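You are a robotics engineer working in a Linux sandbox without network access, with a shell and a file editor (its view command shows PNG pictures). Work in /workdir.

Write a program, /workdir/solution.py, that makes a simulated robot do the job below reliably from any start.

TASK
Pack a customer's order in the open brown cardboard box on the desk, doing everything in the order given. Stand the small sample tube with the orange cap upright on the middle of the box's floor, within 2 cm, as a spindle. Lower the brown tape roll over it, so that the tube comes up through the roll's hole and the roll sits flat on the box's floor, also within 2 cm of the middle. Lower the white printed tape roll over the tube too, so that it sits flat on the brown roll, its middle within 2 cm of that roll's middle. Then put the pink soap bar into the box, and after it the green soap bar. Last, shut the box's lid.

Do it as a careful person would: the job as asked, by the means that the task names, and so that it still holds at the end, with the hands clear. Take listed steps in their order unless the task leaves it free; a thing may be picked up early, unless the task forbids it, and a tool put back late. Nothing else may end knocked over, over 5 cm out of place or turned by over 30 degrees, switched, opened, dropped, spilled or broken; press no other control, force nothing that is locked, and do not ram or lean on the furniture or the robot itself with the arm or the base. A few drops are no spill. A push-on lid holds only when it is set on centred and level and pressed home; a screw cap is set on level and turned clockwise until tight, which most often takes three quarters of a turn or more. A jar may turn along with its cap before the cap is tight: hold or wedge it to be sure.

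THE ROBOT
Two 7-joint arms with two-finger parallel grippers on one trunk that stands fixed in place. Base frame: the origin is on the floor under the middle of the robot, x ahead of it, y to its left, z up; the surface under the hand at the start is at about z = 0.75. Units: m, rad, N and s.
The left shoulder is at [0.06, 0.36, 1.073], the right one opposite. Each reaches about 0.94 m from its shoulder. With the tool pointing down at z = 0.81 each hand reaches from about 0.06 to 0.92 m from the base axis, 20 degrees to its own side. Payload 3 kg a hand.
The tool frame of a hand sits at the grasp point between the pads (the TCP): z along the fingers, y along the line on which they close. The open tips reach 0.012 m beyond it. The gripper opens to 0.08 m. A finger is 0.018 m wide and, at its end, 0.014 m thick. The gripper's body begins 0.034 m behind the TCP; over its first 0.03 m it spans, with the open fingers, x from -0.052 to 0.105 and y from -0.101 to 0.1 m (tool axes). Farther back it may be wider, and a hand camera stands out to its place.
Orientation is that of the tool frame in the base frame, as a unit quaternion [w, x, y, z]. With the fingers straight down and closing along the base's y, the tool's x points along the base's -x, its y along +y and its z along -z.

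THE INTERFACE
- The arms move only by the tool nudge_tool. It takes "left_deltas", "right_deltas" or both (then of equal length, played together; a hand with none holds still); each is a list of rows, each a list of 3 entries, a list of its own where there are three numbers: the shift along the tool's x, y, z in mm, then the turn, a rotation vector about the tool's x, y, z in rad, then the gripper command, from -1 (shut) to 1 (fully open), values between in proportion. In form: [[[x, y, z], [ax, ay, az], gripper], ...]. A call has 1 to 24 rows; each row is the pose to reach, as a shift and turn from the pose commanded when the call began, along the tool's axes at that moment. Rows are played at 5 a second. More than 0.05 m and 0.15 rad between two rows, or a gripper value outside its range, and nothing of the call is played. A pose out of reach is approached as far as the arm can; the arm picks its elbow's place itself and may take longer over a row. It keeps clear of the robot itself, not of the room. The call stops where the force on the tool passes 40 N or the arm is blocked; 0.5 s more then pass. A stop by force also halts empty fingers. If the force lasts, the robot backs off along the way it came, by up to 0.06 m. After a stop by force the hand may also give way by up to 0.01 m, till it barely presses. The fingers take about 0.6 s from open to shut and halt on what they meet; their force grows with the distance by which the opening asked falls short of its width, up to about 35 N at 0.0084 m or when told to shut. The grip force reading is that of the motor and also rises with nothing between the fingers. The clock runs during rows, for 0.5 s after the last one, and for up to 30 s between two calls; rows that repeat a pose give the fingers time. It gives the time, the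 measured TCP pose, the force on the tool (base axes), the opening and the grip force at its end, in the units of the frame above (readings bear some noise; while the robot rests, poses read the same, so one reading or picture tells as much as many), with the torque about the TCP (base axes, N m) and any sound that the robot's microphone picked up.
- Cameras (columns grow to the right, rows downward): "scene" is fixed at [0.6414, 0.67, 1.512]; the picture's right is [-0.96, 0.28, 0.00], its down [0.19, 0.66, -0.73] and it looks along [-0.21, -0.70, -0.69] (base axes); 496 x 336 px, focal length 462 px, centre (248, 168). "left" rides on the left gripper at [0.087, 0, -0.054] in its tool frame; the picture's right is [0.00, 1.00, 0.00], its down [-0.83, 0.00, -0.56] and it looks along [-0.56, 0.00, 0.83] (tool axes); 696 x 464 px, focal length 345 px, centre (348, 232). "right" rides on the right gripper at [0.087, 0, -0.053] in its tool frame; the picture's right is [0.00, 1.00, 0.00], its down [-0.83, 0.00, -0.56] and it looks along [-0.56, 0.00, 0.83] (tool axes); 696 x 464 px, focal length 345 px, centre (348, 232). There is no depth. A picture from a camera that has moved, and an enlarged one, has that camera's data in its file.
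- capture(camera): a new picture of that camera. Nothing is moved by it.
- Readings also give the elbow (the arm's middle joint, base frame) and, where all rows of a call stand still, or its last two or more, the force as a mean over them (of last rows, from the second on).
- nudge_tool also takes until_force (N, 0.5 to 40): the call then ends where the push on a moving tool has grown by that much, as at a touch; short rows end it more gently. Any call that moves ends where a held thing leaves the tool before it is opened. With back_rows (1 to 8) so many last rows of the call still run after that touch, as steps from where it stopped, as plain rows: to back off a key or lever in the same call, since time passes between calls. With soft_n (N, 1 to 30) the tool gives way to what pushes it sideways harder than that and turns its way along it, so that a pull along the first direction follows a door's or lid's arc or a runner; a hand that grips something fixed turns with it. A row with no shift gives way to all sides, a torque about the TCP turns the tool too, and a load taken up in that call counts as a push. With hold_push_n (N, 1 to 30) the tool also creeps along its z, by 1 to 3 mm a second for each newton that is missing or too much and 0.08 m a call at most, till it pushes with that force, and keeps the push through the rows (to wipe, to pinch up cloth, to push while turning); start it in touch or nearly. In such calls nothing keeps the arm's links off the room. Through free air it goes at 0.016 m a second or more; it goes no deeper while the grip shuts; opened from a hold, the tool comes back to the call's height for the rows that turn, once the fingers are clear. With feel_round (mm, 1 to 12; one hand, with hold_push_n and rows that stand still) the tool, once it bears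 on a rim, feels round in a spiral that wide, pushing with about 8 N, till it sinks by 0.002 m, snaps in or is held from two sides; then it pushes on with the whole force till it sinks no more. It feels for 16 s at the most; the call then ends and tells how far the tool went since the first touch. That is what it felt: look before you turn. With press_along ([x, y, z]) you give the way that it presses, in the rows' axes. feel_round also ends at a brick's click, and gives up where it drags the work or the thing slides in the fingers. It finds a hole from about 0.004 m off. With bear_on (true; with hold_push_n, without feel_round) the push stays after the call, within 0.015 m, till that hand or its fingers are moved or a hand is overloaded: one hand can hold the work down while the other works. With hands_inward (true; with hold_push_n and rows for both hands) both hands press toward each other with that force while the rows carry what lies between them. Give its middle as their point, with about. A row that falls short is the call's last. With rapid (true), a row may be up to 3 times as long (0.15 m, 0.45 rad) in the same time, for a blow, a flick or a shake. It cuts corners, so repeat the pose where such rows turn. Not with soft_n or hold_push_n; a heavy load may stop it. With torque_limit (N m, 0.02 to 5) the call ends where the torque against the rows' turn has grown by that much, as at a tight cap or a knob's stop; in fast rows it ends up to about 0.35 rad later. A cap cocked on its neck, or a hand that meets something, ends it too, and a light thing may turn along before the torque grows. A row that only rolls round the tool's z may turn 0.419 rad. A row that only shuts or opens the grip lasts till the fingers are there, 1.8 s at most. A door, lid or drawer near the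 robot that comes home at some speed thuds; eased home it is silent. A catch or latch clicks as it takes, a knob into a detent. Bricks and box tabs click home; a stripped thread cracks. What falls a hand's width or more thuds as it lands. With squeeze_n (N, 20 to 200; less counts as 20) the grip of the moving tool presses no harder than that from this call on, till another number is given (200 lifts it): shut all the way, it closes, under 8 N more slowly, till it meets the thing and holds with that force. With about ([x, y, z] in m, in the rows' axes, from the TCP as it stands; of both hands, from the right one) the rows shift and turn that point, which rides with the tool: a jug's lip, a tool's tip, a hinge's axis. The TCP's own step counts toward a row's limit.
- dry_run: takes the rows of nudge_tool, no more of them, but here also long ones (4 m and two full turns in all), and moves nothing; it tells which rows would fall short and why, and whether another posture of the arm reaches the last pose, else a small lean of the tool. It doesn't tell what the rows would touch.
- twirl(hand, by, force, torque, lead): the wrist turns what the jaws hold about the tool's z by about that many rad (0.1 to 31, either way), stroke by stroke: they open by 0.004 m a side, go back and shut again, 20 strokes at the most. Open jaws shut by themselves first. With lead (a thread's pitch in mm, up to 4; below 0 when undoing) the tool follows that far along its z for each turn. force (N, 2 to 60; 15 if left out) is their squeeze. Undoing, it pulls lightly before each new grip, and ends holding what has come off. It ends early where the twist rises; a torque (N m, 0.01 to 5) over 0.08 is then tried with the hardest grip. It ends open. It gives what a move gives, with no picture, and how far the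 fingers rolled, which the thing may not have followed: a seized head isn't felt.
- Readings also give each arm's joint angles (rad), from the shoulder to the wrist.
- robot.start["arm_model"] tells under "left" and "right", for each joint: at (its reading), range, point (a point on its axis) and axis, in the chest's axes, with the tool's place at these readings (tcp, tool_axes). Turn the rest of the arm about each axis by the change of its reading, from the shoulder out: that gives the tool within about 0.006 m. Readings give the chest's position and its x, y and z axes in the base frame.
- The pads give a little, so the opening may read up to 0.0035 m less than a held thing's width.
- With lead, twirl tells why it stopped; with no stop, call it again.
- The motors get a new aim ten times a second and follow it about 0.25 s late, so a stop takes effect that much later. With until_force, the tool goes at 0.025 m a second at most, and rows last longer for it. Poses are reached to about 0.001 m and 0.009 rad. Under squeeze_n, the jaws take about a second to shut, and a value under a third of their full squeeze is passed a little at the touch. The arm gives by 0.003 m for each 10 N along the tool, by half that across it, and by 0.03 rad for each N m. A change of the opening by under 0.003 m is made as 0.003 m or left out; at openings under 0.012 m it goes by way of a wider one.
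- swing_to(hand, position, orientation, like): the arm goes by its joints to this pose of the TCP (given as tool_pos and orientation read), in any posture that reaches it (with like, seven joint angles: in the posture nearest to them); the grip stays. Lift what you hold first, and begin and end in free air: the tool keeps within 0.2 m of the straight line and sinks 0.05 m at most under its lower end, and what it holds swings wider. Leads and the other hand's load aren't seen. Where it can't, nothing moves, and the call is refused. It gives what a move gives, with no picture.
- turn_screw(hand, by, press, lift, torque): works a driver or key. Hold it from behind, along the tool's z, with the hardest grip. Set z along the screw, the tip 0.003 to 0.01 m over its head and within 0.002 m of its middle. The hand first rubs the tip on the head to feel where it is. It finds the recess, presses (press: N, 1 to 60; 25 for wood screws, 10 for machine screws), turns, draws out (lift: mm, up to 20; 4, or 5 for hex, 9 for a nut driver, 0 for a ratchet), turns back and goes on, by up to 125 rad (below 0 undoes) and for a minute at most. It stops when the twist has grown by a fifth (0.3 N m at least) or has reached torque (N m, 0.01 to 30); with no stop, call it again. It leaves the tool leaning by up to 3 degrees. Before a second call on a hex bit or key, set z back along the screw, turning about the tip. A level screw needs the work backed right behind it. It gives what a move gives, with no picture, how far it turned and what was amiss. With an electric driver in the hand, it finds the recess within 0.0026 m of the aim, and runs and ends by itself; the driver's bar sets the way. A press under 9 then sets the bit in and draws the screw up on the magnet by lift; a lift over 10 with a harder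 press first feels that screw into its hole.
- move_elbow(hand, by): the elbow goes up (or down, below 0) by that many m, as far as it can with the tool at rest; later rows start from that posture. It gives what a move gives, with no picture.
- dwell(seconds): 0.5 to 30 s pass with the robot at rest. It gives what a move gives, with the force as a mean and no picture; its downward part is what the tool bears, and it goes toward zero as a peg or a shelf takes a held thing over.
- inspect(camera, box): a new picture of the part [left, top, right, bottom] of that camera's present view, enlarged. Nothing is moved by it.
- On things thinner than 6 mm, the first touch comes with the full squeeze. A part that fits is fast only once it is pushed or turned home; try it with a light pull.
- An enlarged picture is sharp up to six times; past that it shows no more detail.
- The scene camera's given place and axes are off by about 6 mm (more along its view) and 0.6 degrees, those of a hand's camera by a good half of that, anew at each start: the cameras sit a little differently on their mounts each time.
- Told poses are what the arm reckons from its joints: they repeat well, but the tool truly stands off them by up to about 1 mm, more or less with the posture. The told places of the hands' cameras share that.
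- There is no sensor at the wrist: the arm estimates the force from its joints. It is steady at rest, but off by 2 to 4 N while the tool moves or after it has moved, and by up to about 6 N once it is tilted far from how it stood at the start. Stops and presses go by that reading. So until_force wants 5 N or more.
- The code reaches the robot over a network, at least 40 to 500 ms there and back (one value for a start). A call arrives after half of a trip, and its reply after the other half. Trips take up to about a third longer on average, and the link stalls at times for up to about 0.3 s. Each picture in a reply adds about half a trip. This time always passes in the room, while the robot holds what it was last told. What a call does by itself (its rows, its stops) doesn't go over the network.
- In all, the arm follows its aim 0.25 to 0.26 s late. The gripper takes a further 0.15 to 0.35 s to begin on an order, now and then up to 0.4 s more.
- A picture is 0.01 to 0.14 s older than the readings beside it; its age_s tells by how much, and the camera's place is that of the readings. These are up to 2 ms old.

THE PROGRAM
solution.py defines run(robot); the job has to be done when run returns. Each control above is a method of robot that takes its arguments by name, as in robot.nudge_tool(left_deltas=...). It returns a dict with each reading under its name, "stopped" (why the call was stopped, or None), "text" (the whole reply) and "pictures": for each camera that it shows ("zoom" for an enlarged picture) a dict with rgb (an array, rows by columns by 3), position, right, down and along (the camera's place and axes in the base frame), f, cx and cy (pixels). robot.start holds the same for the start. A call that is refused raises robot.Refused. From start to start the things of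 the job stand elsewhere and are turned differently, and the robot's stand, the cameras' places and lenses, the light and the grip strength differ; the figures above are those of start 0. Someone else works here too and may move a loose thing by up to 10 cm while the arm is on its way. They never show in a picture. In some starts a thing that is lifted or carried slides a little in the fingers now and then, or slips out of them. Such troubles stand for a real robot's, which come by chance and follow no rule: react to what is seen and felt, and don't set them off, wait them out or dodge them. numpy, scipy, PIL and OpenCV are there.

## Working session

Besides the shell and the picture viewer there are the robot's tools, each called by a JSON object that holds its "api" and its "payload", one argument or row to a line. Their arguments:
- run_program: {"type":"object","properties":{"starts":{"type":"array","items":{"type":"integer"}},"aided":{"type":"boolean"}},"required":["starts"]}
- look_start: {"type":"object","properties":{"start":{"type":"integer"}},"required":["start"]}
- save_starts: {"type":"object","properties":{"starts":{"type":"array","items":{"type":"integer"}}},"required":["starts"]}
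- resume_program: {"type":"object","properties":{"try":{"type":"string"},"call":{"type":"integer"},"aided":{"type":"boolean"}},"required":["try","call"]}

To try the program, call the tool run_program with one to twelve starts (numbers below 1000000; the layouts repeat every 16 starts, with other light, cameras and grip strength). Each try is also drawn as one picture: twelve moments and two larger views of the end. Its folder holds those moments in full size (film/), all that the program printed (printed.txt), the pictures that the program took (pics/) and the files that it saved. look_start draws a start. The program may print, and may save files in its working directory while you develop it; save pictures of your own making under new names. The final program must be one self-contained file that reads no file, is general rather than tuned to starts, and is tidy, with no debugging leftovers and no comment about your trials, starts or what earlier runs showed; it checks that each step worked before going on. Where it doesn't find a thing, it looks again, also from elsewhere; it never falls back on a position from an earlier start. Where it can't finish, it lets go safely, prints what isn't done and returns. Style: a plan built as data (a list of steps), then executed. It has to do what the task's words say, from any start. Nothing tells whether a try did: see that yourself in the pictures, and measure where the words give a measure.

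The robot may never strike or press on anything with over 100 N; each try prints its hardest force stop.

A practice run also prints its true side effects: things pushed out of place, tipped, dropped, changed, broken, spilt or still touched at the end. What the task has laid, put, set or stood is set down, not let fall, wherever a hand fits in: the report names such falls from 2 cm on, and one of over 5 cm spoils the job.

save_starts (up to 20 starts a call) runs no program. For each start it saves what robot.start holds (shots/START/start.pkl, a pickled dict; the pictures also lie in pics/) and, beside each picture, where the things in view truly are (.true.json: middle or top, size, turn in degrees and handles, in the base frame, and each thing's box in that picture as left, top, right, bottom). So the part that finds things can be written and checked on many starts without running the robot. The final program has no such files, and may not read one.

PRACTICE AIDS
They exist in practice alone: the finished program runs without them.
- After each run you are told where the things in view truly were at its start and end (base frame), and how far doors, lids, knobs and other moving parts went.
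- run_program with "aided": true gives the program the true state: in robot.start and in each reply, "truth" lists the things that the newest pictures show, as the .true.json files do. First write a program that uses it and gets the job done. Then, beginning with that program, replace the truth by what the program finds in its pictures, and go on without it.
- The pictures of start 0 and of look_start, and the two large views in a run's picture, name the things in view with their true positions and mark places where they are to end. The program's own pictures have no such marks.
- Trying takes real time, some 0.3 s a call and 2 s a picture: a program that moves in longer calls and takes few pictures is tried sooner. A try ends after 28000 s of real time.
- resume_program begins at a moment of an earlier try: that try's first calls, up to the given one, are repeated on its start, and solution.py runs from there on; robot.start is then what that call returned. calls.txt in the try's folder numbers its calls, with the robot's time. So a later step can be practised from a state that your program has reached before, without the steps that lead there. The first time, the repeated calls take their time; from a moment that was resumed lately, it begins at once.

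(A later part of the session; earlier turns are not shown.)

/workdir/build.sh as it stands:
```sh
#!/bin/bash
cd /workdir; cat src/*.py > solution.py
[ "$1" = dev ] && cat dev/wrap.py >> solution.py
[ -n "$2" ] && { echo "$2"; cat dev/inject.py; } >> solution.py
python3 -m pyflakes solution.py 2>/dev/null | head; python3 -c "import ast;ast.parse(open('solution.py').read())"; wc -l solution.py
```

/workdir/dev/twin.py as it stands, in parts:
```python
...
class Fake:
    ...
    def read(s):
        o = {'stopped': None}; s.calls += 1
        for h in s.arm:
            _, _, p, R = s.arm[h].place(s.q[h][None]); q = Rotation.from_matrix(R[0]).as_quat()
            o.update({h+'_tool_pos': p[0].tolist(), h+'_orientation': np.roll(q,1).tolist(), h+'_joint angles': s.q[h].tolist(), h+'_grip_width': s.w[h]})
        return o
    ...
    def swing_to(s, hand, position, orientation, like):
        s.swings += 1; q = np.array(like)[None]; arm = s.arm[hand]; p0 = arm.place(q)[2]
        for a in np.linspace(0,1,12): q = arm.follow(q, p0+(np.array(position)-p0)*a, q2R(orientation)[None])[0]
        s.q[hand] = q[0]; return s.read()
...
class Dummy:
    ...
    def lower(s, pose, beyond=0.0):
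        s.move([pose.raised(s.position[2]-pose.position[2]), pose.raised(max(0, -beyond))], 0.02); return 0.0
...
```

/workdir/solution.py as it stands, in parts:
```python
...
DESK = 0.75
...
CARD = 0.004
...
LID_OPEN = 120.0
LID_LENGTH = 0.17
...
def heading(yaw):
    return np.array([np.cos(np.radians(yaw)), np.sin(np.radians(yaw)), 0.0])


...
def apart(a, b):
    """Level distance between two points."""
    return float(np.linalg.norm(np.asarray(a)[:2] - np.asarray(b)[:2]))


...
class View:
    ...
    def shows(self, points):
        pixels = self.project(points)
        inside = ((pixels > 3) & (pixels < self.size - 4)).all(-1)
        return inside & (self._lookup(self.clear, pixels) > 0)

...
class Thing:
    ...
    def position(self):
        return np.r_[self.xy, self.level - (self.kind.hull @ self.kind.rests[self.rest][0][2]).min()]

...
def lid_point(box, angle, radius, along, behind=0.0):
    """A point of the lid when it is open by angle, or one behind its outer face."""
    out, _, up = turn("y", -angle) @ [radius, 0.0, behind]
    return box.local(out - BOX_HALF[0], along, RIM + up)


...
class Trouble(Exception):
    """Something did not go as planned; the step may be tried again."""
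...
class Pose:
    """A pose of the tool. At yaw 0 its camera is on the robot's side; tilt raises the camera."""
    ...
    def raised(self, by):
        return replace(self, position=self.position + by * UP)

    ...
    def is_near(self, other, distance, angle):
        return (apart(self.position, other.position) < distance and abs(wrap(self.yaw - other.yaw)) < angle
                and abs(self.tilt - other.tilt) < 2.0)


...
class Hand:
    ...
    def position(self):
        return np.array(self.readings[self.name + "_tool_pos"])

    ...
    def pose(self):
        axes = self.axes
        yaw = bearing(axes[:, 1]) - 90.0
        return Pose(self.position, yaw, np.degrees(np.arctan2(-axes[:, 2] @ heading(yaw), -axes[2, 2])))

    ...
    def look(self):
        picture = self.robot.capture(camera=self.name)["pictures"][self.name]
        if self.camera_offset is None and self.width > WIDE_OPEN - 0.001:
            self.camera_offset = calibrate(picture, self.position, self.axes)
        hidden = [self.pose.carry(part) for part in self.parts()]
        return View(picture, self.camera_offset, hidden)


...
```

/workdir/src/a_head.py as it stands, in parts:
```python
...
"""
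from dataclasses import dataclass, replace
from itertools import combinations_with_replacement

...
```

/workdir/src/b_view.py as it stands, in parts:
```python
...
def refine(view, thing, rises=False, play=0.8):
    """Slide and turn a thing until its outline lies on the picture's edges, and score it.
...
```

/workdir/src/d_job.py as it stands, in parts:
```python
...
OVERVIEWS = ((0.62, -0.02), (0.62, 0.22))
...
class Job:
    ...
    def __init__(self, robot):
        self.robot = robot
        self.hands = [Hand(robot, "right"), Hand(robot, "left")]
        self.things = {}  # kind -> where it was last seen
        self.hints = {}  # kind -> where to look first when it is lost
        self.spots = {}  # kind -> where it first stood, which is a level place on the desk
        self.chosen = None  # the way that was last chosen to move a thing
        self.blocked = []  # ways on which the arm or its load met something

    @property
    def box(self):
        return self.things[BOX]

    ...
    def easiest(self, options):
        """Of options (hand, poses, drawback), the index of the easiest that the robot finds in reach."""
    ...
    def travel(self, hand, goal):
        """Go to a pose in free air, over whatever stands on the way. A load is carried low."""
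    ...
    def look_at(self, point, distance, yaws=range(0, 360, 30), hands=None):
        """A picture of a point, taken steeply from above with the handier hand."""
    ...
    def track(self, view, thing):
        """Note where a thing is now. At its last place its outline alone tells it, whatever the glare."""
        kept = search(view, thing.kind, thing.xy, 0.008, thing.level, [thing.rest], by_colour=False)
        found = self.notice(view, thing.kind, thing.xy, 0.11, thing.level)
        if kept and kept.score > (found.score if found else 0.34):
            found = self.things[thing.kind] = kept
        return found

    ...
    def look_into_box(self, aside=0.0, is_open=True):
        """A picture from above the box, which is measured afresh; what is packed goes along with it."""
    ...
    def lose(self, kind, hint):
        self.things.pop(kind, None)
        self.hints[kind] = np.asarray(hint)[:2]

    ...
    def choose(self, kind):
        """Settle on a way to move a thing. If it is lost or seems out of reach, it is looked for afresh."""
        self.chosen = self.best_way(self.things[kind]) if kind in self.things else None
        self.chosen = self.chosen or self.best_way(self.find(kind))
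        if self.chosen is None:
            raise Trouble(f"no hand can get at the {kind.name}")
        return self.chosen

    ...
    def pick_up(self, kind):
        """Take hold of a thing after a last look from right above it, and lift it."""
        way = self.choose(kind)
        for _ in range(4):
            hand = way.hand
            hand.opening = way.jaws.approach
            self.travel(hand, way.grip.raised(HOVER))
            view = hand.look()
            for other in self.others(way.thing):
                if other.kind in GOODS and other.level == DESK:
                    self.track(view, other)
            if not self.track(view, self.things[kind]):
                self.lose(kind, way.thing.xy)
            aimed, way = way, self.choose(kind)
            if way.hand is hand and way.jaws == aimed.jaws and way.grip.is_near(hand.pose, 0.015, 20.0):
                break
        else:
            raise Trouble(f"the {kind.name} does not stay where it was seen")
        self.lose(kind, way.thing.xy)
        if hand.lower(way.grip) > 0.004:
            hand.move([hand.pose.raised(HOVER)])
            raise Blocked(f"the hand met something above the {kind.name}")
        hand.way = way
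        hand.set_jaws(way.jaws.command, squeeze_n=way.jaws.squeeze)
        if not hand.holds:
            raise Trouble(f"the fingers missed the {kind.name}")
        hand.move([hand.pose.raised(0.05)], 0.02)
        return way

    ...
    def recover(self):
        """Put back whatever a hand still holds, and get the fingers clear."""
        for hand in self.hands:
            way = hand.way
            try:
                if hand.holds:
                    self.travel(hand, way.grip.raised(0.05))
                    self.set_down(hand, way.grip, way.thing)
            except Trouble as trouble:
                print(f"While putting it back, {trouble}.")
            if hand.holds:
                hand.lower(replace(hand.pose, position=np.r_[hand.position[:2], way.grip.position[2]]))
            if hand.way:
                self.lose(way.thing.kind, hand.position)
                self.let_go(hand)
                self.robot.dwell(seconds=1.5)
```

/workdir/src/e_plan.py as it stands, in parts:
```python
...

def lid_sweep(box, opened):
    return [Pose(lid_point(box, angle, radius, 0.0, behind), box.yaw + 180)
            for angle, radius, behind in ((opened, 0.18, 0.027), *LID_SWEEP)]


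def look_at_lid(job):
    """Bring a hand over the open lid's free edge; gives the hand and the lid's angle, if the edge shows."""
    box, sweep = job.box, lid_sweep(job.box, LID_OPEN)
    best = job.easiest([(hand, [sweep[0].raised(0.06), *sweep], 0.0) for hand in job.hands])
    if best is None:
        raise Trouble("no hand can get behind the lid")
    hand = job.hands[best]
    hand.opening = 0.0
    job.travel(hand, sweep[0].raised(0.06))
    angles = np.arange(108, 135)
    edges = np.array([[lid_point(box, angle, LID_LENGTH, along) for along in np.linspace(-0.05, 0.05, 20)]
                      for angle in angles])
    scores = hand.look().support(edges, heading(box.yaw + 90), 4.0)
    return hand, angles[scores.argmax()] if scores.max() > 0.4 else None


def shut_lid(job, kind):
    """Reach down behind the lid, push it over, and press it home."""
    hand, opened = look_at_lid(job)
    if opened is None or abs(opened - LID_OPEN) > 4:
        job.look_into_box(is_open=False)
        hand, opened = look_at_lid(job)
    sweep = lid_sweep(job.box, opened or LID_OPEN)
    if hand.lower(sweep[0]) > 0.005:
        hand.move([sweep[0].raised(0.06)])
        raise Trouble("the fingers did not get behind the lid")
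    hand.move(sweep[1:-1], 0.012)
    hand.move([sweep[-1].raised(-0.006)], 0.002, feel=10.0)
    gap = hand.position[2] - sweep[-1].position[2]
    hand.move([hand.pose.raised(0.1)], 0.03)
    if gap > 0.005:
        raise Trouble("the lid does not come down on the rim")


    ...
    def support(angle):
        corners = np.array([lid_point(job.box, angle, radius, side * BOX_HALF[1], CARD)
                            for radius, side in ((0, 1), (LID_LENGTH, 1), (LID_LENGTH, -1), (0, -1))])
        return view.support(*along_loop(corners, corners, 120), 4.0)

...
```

View /tmp/z.png

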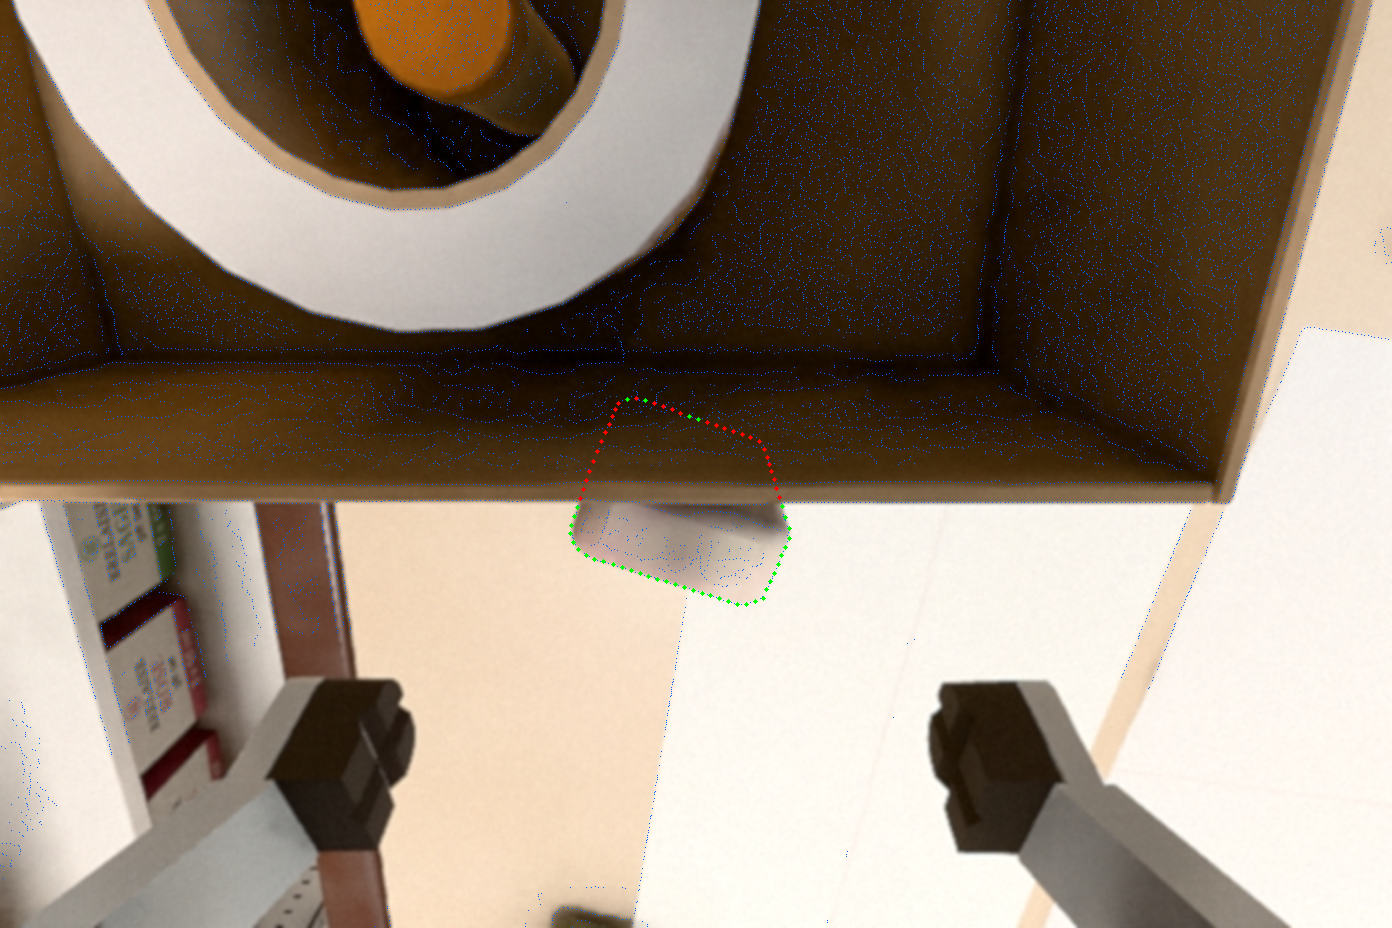

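```bash
cd /workdir && python3 - <<'EOF'
def sub(f, a, b, n=1):
    s=open(f).read(); assert s.count(a)==n, (f, a, s.count(a)); open(f,'w').write(s.replace(a,b))
sub('src/d_job.py','''        """Take hold of a thing after a last look from right above it, and lift it."""
        way = self.choose(kind)
''','''        """Take hold of a thing after a last look from right above it, and lift it.

        The box may hide the thing from that look; then a look from elsewhere has to do."""
        way, is_hidden = self.choose(kind), False
''')
sub('src/d_job.py','''            if not self.track(view, self.things[kind]):
                self.lose(kind, way.thing.xy)
            aimed, way = way, self.choose(kind)
            if way.hand is hand and way.jaws == aimed.jaws and way.grip.is_near(hand.pose, 0.015, 20.0):
                break
''','''            is_lost = not self.track(view, self.things[kind]) and not is_hidden
            if is_lost:
                self.lose(kind, way.thing.xy)
            aimed, way = way, self.choose(kind)
            if way.hand is hand and way.jaws == aimed.jaws and way.grip.is_near(hand.pose, 0.015, 20.0):
                break
            is_hidden = is_lost and apart(way.thing.xy, aimed.thing.xy) < 0.006
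''')
sub('src/d_job.py','''        self.blocked = []  # ways on which the arm or its load met something
''','''        self.blocked = []  # ways on which the arm or its load met something
        self.lid_tries = []  # (hand, place along the lid's edge) of each try at the lid
''')
sub('src/e_plan.py','''def lid_sweep(box, opened):
    return [Pose(lid_point(box, angle, radius, 0.0, behind), box.yaw + 180)
''','''def lid_sweep(box, opened, along):
    return [Pose(lid_point(box, angle, radius, along, behind), box.yaw + 180)
''')
s=open('src/e_plan.py').read()
a=s.index('def look_at_lid(job):'); b=s.index('    if hand.lower(sweep[0]) > 0.005:')
s=s[:a]+'''def reach_for_lid(job):
    """Bring a hand over the open lid's free edge, clear of the other arm; gives it and its place along the edge."""
    places, options = [], []
    for hand, other in zip(job.hands, job.hands[::-1]):
        for along in (0.0, 0.045, -0.045):
            sweep = lid_sweep(job.box, LID_OPEN, along)
            crowded = max(0.0, 0.25 - apart(sweep[0].position, other.arm.points[0]))
            drawback = 2.0 * abs(along) + 10.0 * crowded + 0.5 * job.lid_tries.count((hand, along))
            places.append((hand, along))
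            options.append((hand, [sweep[0].raised(0.06), *sweep], drawback))
    best = job.easiest(options)
    if best is None:
        raise Trouble("no hand can get behind the lid")
    job.lid_tries.append(places[best])
    hand, poses, _ = options[best]
    hand.opening = 0.0
    job.travel(hand, poses[0])
    return places[best]


def lid_angle(box, view):
    """How far the lid is open, if its free edge shows."""
    angles = np.arange(108, 135)
    edges = np.array([[lid_point(box, angle, LID_LENGTH, along) for along in np.linspace(-0.05, 0.05, 20)]
                      for angle in angles])
    scores = view.support(edges, heading(box.yaw + 90), 4.0)
    return angles[scores.argmax()] if scores.max() > 0.4 else None


def shut_lid(job, kind):
    """Reach down behind the lid, push it over, and press it home."""
    hand, along = reach_for_lid(job)
    opened = lid_angle(job.box, hand.look())
    if opened is None or abs(opened - LID_OPEN) > 4:
        job.look_into_box(is_open=False)
        hand, along = reach_for_lid(job)
        opened = lid_angle(job.box, hand.look())
    sweep = lid_sweep(job.box, opened or LID_OPEN, along)
'''+s[b:]
open('src/e_plan.py','w').write(s)
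EOF
python3 dev/twin.py 3-6 && ./build.sh dev && cat >> solution.py <<'EOF'
PLAN = PLAN[5:]
_la = lid_angle
def lid_angle(box, view):
    r = _la(box, view); print("lid angle", r); return r
_rl = reach_for_lid
def reach_for_lid(job):
    h, a = _rl(job); print("lid with", h.name, a); return h, a
EOF
```

```text
3 done 6 tL15/15 bL15/15 wL15/15 pL-15/75 pL0/0 gL-15/75 gR0/0 {'room': (0.039, 61), 'j3': (0.738, 60), 'nimble': (0.045, 85), 'spare': (0.072, 66), 'hand': (-0.006, 85)} el 2 sw 0 rows 663 cpu 10
4 done 6 tL15/15 bL15/15 wL15/15 pL-15/75 pL0/0 gL42/-48 gL0/0 {'room': (0.025, 87), 'j3': (0.769, 61), 'nimble': (0.043, 86), 'spare': (0.111, 67), 'hand': (-0.006, 87)} el 2 sw 0 rows 681 cpu 11
5 done 6 tL15/15 bL15/15 wL15/15 pL-15/75 pL0/0 gL-15/75 gL0/0 {'room': (0.025, 88), 'j3': (0.633, 67), 'nimble': (0.042, 88), 'spare': (0.131, 66), 'hand': (-0.006, 61)} el 4 sw 0 rows 662 cpu 10
1383 solution.py
```

{"api": "run_program", "payload": {
  "starts": [69,68,67,71],
  "aided": true
}}

```text
start 69: the program ran to its end; ended at 71 s after 27 calls; force stops 0; side effects: none; picture: runs/019_start69/film.png
truly, at the start (base frame, m): emulsion sample tube middle [0.469, -0.087, 0.788], turned -175.0 degrees; brown tape roll middle [0.58, -0.032, 0.774], turned 125.0 degrees; printed tape roll middle [0.51, 0.329, 0.774], turned -153.0 degrees; unstamped soap bar middle [0.726, 0.083, 0.762], turned 121.0 degrees; toner box middle [0.336, -0.139, 0.806], turned 93.0 degrees; unstamped soap bar middle [0.733, -0.032, 0.762], turned 46.0 degrees; toner box lid middle [0.205, -0.146, 0.94], turned to 120.0 degrees (shut 0.0, open 130.0)
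truly, at the end (base frame, m): emulsion sample tube middle [0.469, -0.087, 0.788], turned -175.0 degrees; brown tape roll middle [0.58, -0.032, 0.774], turned 125.0 degrees; printed tape roll middle [0.51, 0.329, 0.774], turned -153.0 degrees; unstamped soap bar middle [0.726, 0.083, 0.762], turned 121.0 degrees; toner box middle [0.337, -0.139, 0.806], turned 93.0 degrees; unstamped soap bar middle [0.733, -0.032, 0.762], turned 46.0 degrees; toner box lid middle [0.341, -0.139, 0.865], turned to -0.0 degrees (shut 0.0, open 130.0); large white wrapping sheet middle [0.622, 0.455, 0.75], its own corners [[0.766, 0.069, 0.75], [0.837, 0.806, 0.75], [0.478, 0.841, 0.751], [0.407, 0.104, 0.75]], 100% lying open
truly, parts that move: toner box lid turns from 0 (shut) to 130 (open) degrees: 120 at the start, -0 to 120 on the way, -0 at the end
lid with left 0.045
lid angle 120
END done=1 t=71 cpu=12

start 68: the program ran to its end; ended at 66 s after 26 calls; force stops 0; side effects: none; picture: runs/019_start68/film.png
truly, at the start (base frame, m): emulsion sample tube middle [0.559, 0.042, 0.788], turned 135.0 degrees; brown tape roll middle [0.535, -0.092, 0.774], turned 72.0 degrees; printed tape roll middle [0.533, 0.176, 0.774], turned -78.0 degrees; unstamped soap bar middle [0.731, 0.146, 0.762], turned 168.0 degrees; toner box middle [0.349, -0.142, 0.806], turned 93.0 degrees; unstamped soap bar middle [0.712, -0.11, 0.762], turned 73.0 degrees; toner box lid middle [0.218, -0.148, 0.94], turned to 120.0 degrees (shut 0.0, open 130.0)
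truly, at the end (base frame, m): emulsion sample tube middle [0.559, 0.042, 0.788], turned 135.0 degrees; brown tape roll middle [0.535, -0.092, 0.774], turned 72.0 degrees; printed tape roll middle [0.533, 0.176, 0.774], turned -78.0 degrees; unstamped soap bar middle [0.731, 0.146, 0.762], turned 168.0 degrees; toner box middle [0.35, -0.142, 0.806], turned 93.0 degrees; unstamped soap bar middle [0.712, -0.11, 0.762], turned 73.0 degrees; toner box lid middle [0.354, -0.142, 0.865], turned to -0.0 degrees (shut 0.0, open 130.0); large white wrapping sheet middle [0.622, 0.455, 0.75], its own corners [[0.766, 0.069, 0.75], [0.836, 0.806, 0.75], [0.478, 0.84, 0.751], [0.407, 0.104, 0.75]], 100% lying open
truly, parts that move: toner box lid turns from 0 (shut) to 130 (open) degrees: 120 at the start, -0 to 120 on the way, -0 at the end
lid with left 0.045
lid angle 121
END done=1 t=66 cpu=16

start 67: the program ran to its end; ended at 66 s after 26 calls; force stops 0; side effects: none; picture: runs/019_start67/film.png
truly, at the start (base frame, m): emulsion sample tube middle [0.623, 0.071, 0.788], turned -80.0 degrees; toner box top [0.313, -0.032, 0.754], turned 90.0 degrees; brown tape roll middle [0.508, -0.048, 0.774], turned 173.0 degrees; printed tape roll middle [0.516, 0.296, 0.774], turned -20.0 degrees; unstamped soap bar middle [0.722, 0.086, 0.762], turned 122.0 degrees; toner box middle [0.313, -0.032, 0.806], turned 90.0 degrees; unstamped soap bar middle [0.701, -0.094, 0.762], turned 179.0 degrees; toner box lid middle [0.182, -0.032, 0.94], turned to 120.0 degrees (shut 0.0, open 130.0)
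truly, at the end (base frame, m): emulsion sample tube middle [0.623, 0.071, 0.788], turned -80.0 degrees; brown tape roll middle [0.508, -0.048, 0.774], turned 173.0 degrees; printed tape roll middle [0.516, 0.296, 0.774], turned -20.0 degrees; unstamped soap bar middle [0.722, 0.086, 0.762], turned 122.0 degrees; toner box middle [0.315, -0.032, 0.806], turned 90.0 degrees; unstamped soap bar middle [0.701, -0.094, 0.762], turned 179.0 degrees; toner box lid middle [0.319, -0.032, 0.865], turned to -0.0 degrees (shut 0.0, open 130.0); large white wrapping sheet middle [0.622, 0.455, 0.75], its own corners [[0.766, 0.07, 0.75], [0.836, 0.806, 0.75], [0.478, 0.841, 0.751], [0.407, 0.104, 0.75]], 100% lying open
truly, parts that move: toner box lid turns from 0 (shut) to 130 (open) degrees: 120 at the start, -0 to 120 on the way, -0 at the end
lid with left 0.0
lid angle 120
END done=1 t=66 cpu=14

start 71: the program ran to its end; ended at 69 s after 27 calls; force stops 0; side effects: none; picture: runs/019_start71/film.png
truly, at the start (base frame, m): emulsion sample tube middle [0.575, 0.075, 0.788], turned -162.0 degrees; brown tape roll middle [0.57, -0.034, 0.774], turned 15.0 degrees; printed tape roll middle [0.526, 0.305, 0.774], turned -89.0 degrees; unstamped soap bar middle [0.713, 0.086, 0.762], turned 110.0 degrees; toner box middle [0.317, -0.053, 0.806], turned 88.0 degrees; unstamped soap bar middle [0.741, -0.047, 0.762], turned 59.0 degrees; toner box lid middle [0.186, -0.049, 0.94], turned to 120.0 degrees (shut 0.0, open 130.0)
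truly, at the end (base frame, m): emulsion sample tube middle [0.575, 0.075, 0.788], turned -162.0 degrees; brown tape roll middle [0.57, -0.034, 0.774], turned 15.0 degrees; printed tape roll middle [0.526, 0.305, 0.774], turned -89.0 degrees; unstamped soap bar middle [0.713, 0.086, 0.762], turned 110.0 degrees; toner box middle [0.319, -0.053, 0.806], turned 88.0 degrees; unstamped soap bar middle [0.741, -0.047, 0.762], turned 59.0 degrees; toner box lid middle [0.324, -0.053, 0.865], turned to -0.0 degrees (shut 0.0, open 130.0); large white wrapping sheet middle [0.622, 0.455, 0.75], its own corners [[0.766, 0.07, 0.75], [0.836, 0.806, 0.75], [0.478, 0.841, 0.751], [0.407, 0.104, 0.75]], 100% lying open
truly, parts that move: toner box lid turns from 0 (shut) to 130 (open) degrees: 120 at the start, -0 to 120 on the way, -0 at the end
lid with left 0.0
lid angle 122
END done=1 t=68 cpu=13
```

```bash
cd /workdir && python3 - <<'EOF'
def sub(f, a, b, n=1):
    s=open(f).read(); assert s.count(a)==n, (f, a, s.count(a)); open(f,'w').write(s.replace(a,b))
sub('src/a_head.py','from dataclasses import dataclass, replace\n','from contextlib import suppress\nfrom dataclasses import dataclass, replace\n')
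sub('src/d_job.py','''            if hand.holds:
                hand.lower(replace(hand.pose, position=np.r_[hand.position[:2], way.grip.position[2]]))
''','''            if hand.holds:
                with suppress(Trouble):
                    hand.lower(hand.pose.raised(way.grip.position[2] - hand.position[2]))
''')
EOF
./build.sh; awk 'length > 120 {print FILENAME": "FNR": "$0}' src/*.py; python3 - <<'EOF'
import ast, re, collections
s=open('/workdir/solution.py').read(); t=ast.parse(s)
names=set()
for n in ast.walk(t):
    if isinstance(n,(ast.FunctionDef,ast.ClassDef)): names.add(n.name)
    if isinstance(n,ast.Name) and isinstance(n.ctx,ast.Store): names.add(n.id)
    if isinstance(n,ast.Attribute) and isinstance(n.ctx,ast.Store): names.add(n.attr)
    if isinstance(n,ast.alias): names.add(n.asname or n.name)
    if isinstance(n,ast.arg): names.add(n.arg)
print([n for n in names if len(re.findall(r'\b'+n+r'\b',s))<2])
EOF
```

```text
1325 solution.py
src/b_view.py: 325:         fits += [refine(view, replace(best, xy=best.xy + CARD * heading(yaw)[:2]), play=0.2) for yaw in (0, 90, 180, 270)]
src/c_hand.py: 220:             self.readings = self.robot.swing_to(hand=self.name, position=self.position.tolist(), like=self.arm.zero.tolist(),
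src/d_job.py: 124:         views = [view] + [self.look_at((*place, DESK), 0.35, hands=[hand]) for hand, place in zip(self.hands, OVERVIEWS)]
['run']
```

```bash
cd /workdir && python3 - <<'EOF'
def sub(f, a, b, n=1):
    s=open(f).read(); assert s.count(a)==n, (f, a, s.count(a)); open(f,'w').write(s.replace(a,b))
sub('src/b_view.py','''        fits += [refine(view, replace(best, xy=best.xy + CARD * heading(yaw)[:2]), play=0.2) for yaw in (0, 90, 180, 270)]
''','''        fits += [refine(view, replace(best, xy=best.xy + CARD * heading(yaw)[:2]), play=0.2)
                 for yaw in range(0, 360, 90)]
''')
sub('src/c_hand.py','''            self.readings = self.robot.swing_to(hand=self.name, position=self.position.tolist(), like=self.arm.zero.tolist(),
                                                orientation=self.readings[self.name + "_orientation"])
''','''            self.readings = self.robot.swing_to(
                hand=self.name, position=self.position.tolist(),
                orientation=self.readings[self.name + "_orientation"], like=self.arm.zero.tolist())
''')
sub('src/d_job.py','''        views = [view] + [self.look_at((*place, DESK), 0.35, hands=[hand]) for hand, place in zip(self.hands, OVERVIEWS)]
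''','''        views = [view] + [self.look_at((*place, DESK), 0.35, hands=[hand])
                          for hand, place in zip(self.hands, OVERVIEWS)]
''')
EOF
./build.sh; cp -r src dev/src_020; cp solution.py dev/solution_020.py; sed -n '/^def pack/,$p' solution.py | sed -n '60,200p'
```

```text
1328 solution.py
             (40, 0.155, 0.013), (25, 0.155, 0.016), (12, 0.155, 0.016), (0, 0.155, 0.016))


def lid_sweep(box, opened, along):
    return [Pose(lid_point(box, angle, radius, along, behind), box.yaw + 180)
            for angle, radius, behind in ((opened, 0.18, 0.027), *LID_SWEEP)]


def reach_for_lid(job):
    """Bring a hand over the open lid's free edge, clear of the other arm; gives it and its place along the edge."""
    places, options = [], []
    for hand, other in zip(job.hands, job.hands[::-1]):
        for along in (0.0, 0.045, -0.045):
            sweep = lid_sweep(job.box, LID_OPEN, along)
            crowded = max(0.0, 0.25 - apart(sweep[0].position, other.arm.points[0]))
            drawback = 2.0 * abs(along) + 10.0 * crowded + 0.5 * job.lid_tries.count((hand, along))
            places.append((hand, along))
            options.append((hand, [sweep[0].raised(0.06), *sweep], drawback))
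    best = job.easiest(options)
    if best is None:
        raise Trouble("no hand can get behind the lid")
    job.lid_tries.append(places[best])
    hand, poses, _ = options[best]
    hand.opening = 0.0
    job.travel(hand, poses[0])
    return places[best]


def lid_angle(box, view):
    """How far the lid is open, if its free edge shows."""
    angles = np.arange(108, 135)
    edges = np.array([[lid_point(box, angle, LID_LENGTH, along) for along in np.linspace(-0.05, 0.05, 20)]
                      for angle in angles])
    scores = view.support(edges, heading(box.yaw + 90), 4.0)
    return angles[scores.argmax()] if scores.max() > 0.4 else None


def shut_lid(job, kind):
    """Reach down behind the lid, push it over, and press it home."""
    hand, along = reach_for_lid(job)
    opened = lid_angle(job.box, hand.look())
    if opened is None or abs(opened - LID_OPEN) > 4:
        job.look_into_box(is_open=False)
        hand, along = reach_for_lid(job)
        opened = lid_angle(job.box, hand.look())
    sweep = lid_sweep(job.box, opened or LID_OPEN, along)
    if hand.lower(sweep[0]) > 0.005:
        hand.move([sweep[0].raised(0.06)])
        raise Trouble("the fingers did not get behind the lid")
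    hand.move(sweep[1:-1], 0.012)
    hand.move([sweep[-1].raised(-0.006)], 0.002, feel=10.0)
    gap = hand.position[2] - sweep[-1].position[2]
    hand.move([hand.pose.raised(0.1)], 0.03)
    if gap > 0.005:
        raise Trouble("the lid does not come down on the rim")


def lid_is_shut(job, kind, view):
    def support(angle):
        corners = np.array([lid_point(job.box, angle, radius, side * BOX_HALF[1], CARD)
                            for radius, side in ((0, 1), (LID_LENGTH, 1), (LID_LENGTH, -1), (0, -1))])
        return view.support(*along_loop(corners, corners, 120), 4.0)

    roll = search(view, WHITE_ROLL, job.box.xy, 0.03, job.level_for(WHITE_ROLL))
    return max(range(0, 131, 3), key=support) <= 6 and (roll is None or roll.score < WHITE_ROLL.least_score)


@dataclass(frozen=True)
class Step:
    text: str
    kind: Kind
    act: object  # (job, kind)
    holds: object  # (job, kind, view of the box from above) -> whether the step is done


PLAN = [
    Step("stand the tube on the middle of the box's floor", TUBE, pack, tube_stands),
    Step("lower the brown tape roll over the tube", BROWN_ROLL, pack, roll_sits),
    Step("lower the white tape roll onto the brown one", WHITE_ROLL, pack, roll_sits),
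    Step("put the pink soap bar into the box", PINK_SOAP, pack, soap_is_inside),
    Step("put the green soap bar into the box", GREEN_SOAP, pack, soap_is_inside),
    Step("shut the lid", BOX, shut_lid, lid_is_shut),
]
ATTEMPTS = 8


def confirm(job, step):
    """Whether a step is done, by one look into the box or else by a second one from aside."""
    for aside in (0.0, 0.02):
        if step.holds(job, step.kind, job.look_into_box(aside, step.kind is not BOX)):
            return True
    return False


def attempt(job, step):
    """Have one go at a step; tells whether it is done."""
    try:
        step.act(job, step.kind)
    except (Trouble, job.robot.Refused) as trouble:
        print(f"Trouble with '{step.text}': {trouble}.")
        if isinstance(trouble, Blocked) and job.chosen:
            job.blocked.append(job.chosen)
        job.recover()
        if isinstance(trouble, Slipped):
            return False
    return confirm(job, step)


def execute(job, plan):
    """Carry out the steps in their order; tells how many of them are done."""
    done, attempts = 0, [0] * len(plan)
    while done < len(plan) and attempts[done] < ATTEMPTS:
        step = plan[done]
        attempts[done] += 1
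        try:
            if attempt(job, step):
                print(f"Done: {step.text}.")
                done += 1
            elif done and plan[done - 1].kind is TUBE and not confirm(job, plan[done - 1]):
                done -= 1
        except (Trouble, job.robot.Refused) as trouble:
            print(f"Trouble after '{step.text}': {trouble}.")
    return done


def run(robot):
    job, done = Job(robot), 0
    try:
        job.survey()
        done = execute(job, PLAN)
        job.recover()
        for hand in job.hands:
            job.travel(hand, hand.home)
    except (Trouble, robot.Refused) as trouble:
        print(f"Stopping: {trouble}.")
    for step in PLAN[done:]:
        print(f"Not done: {step.text}.")
```

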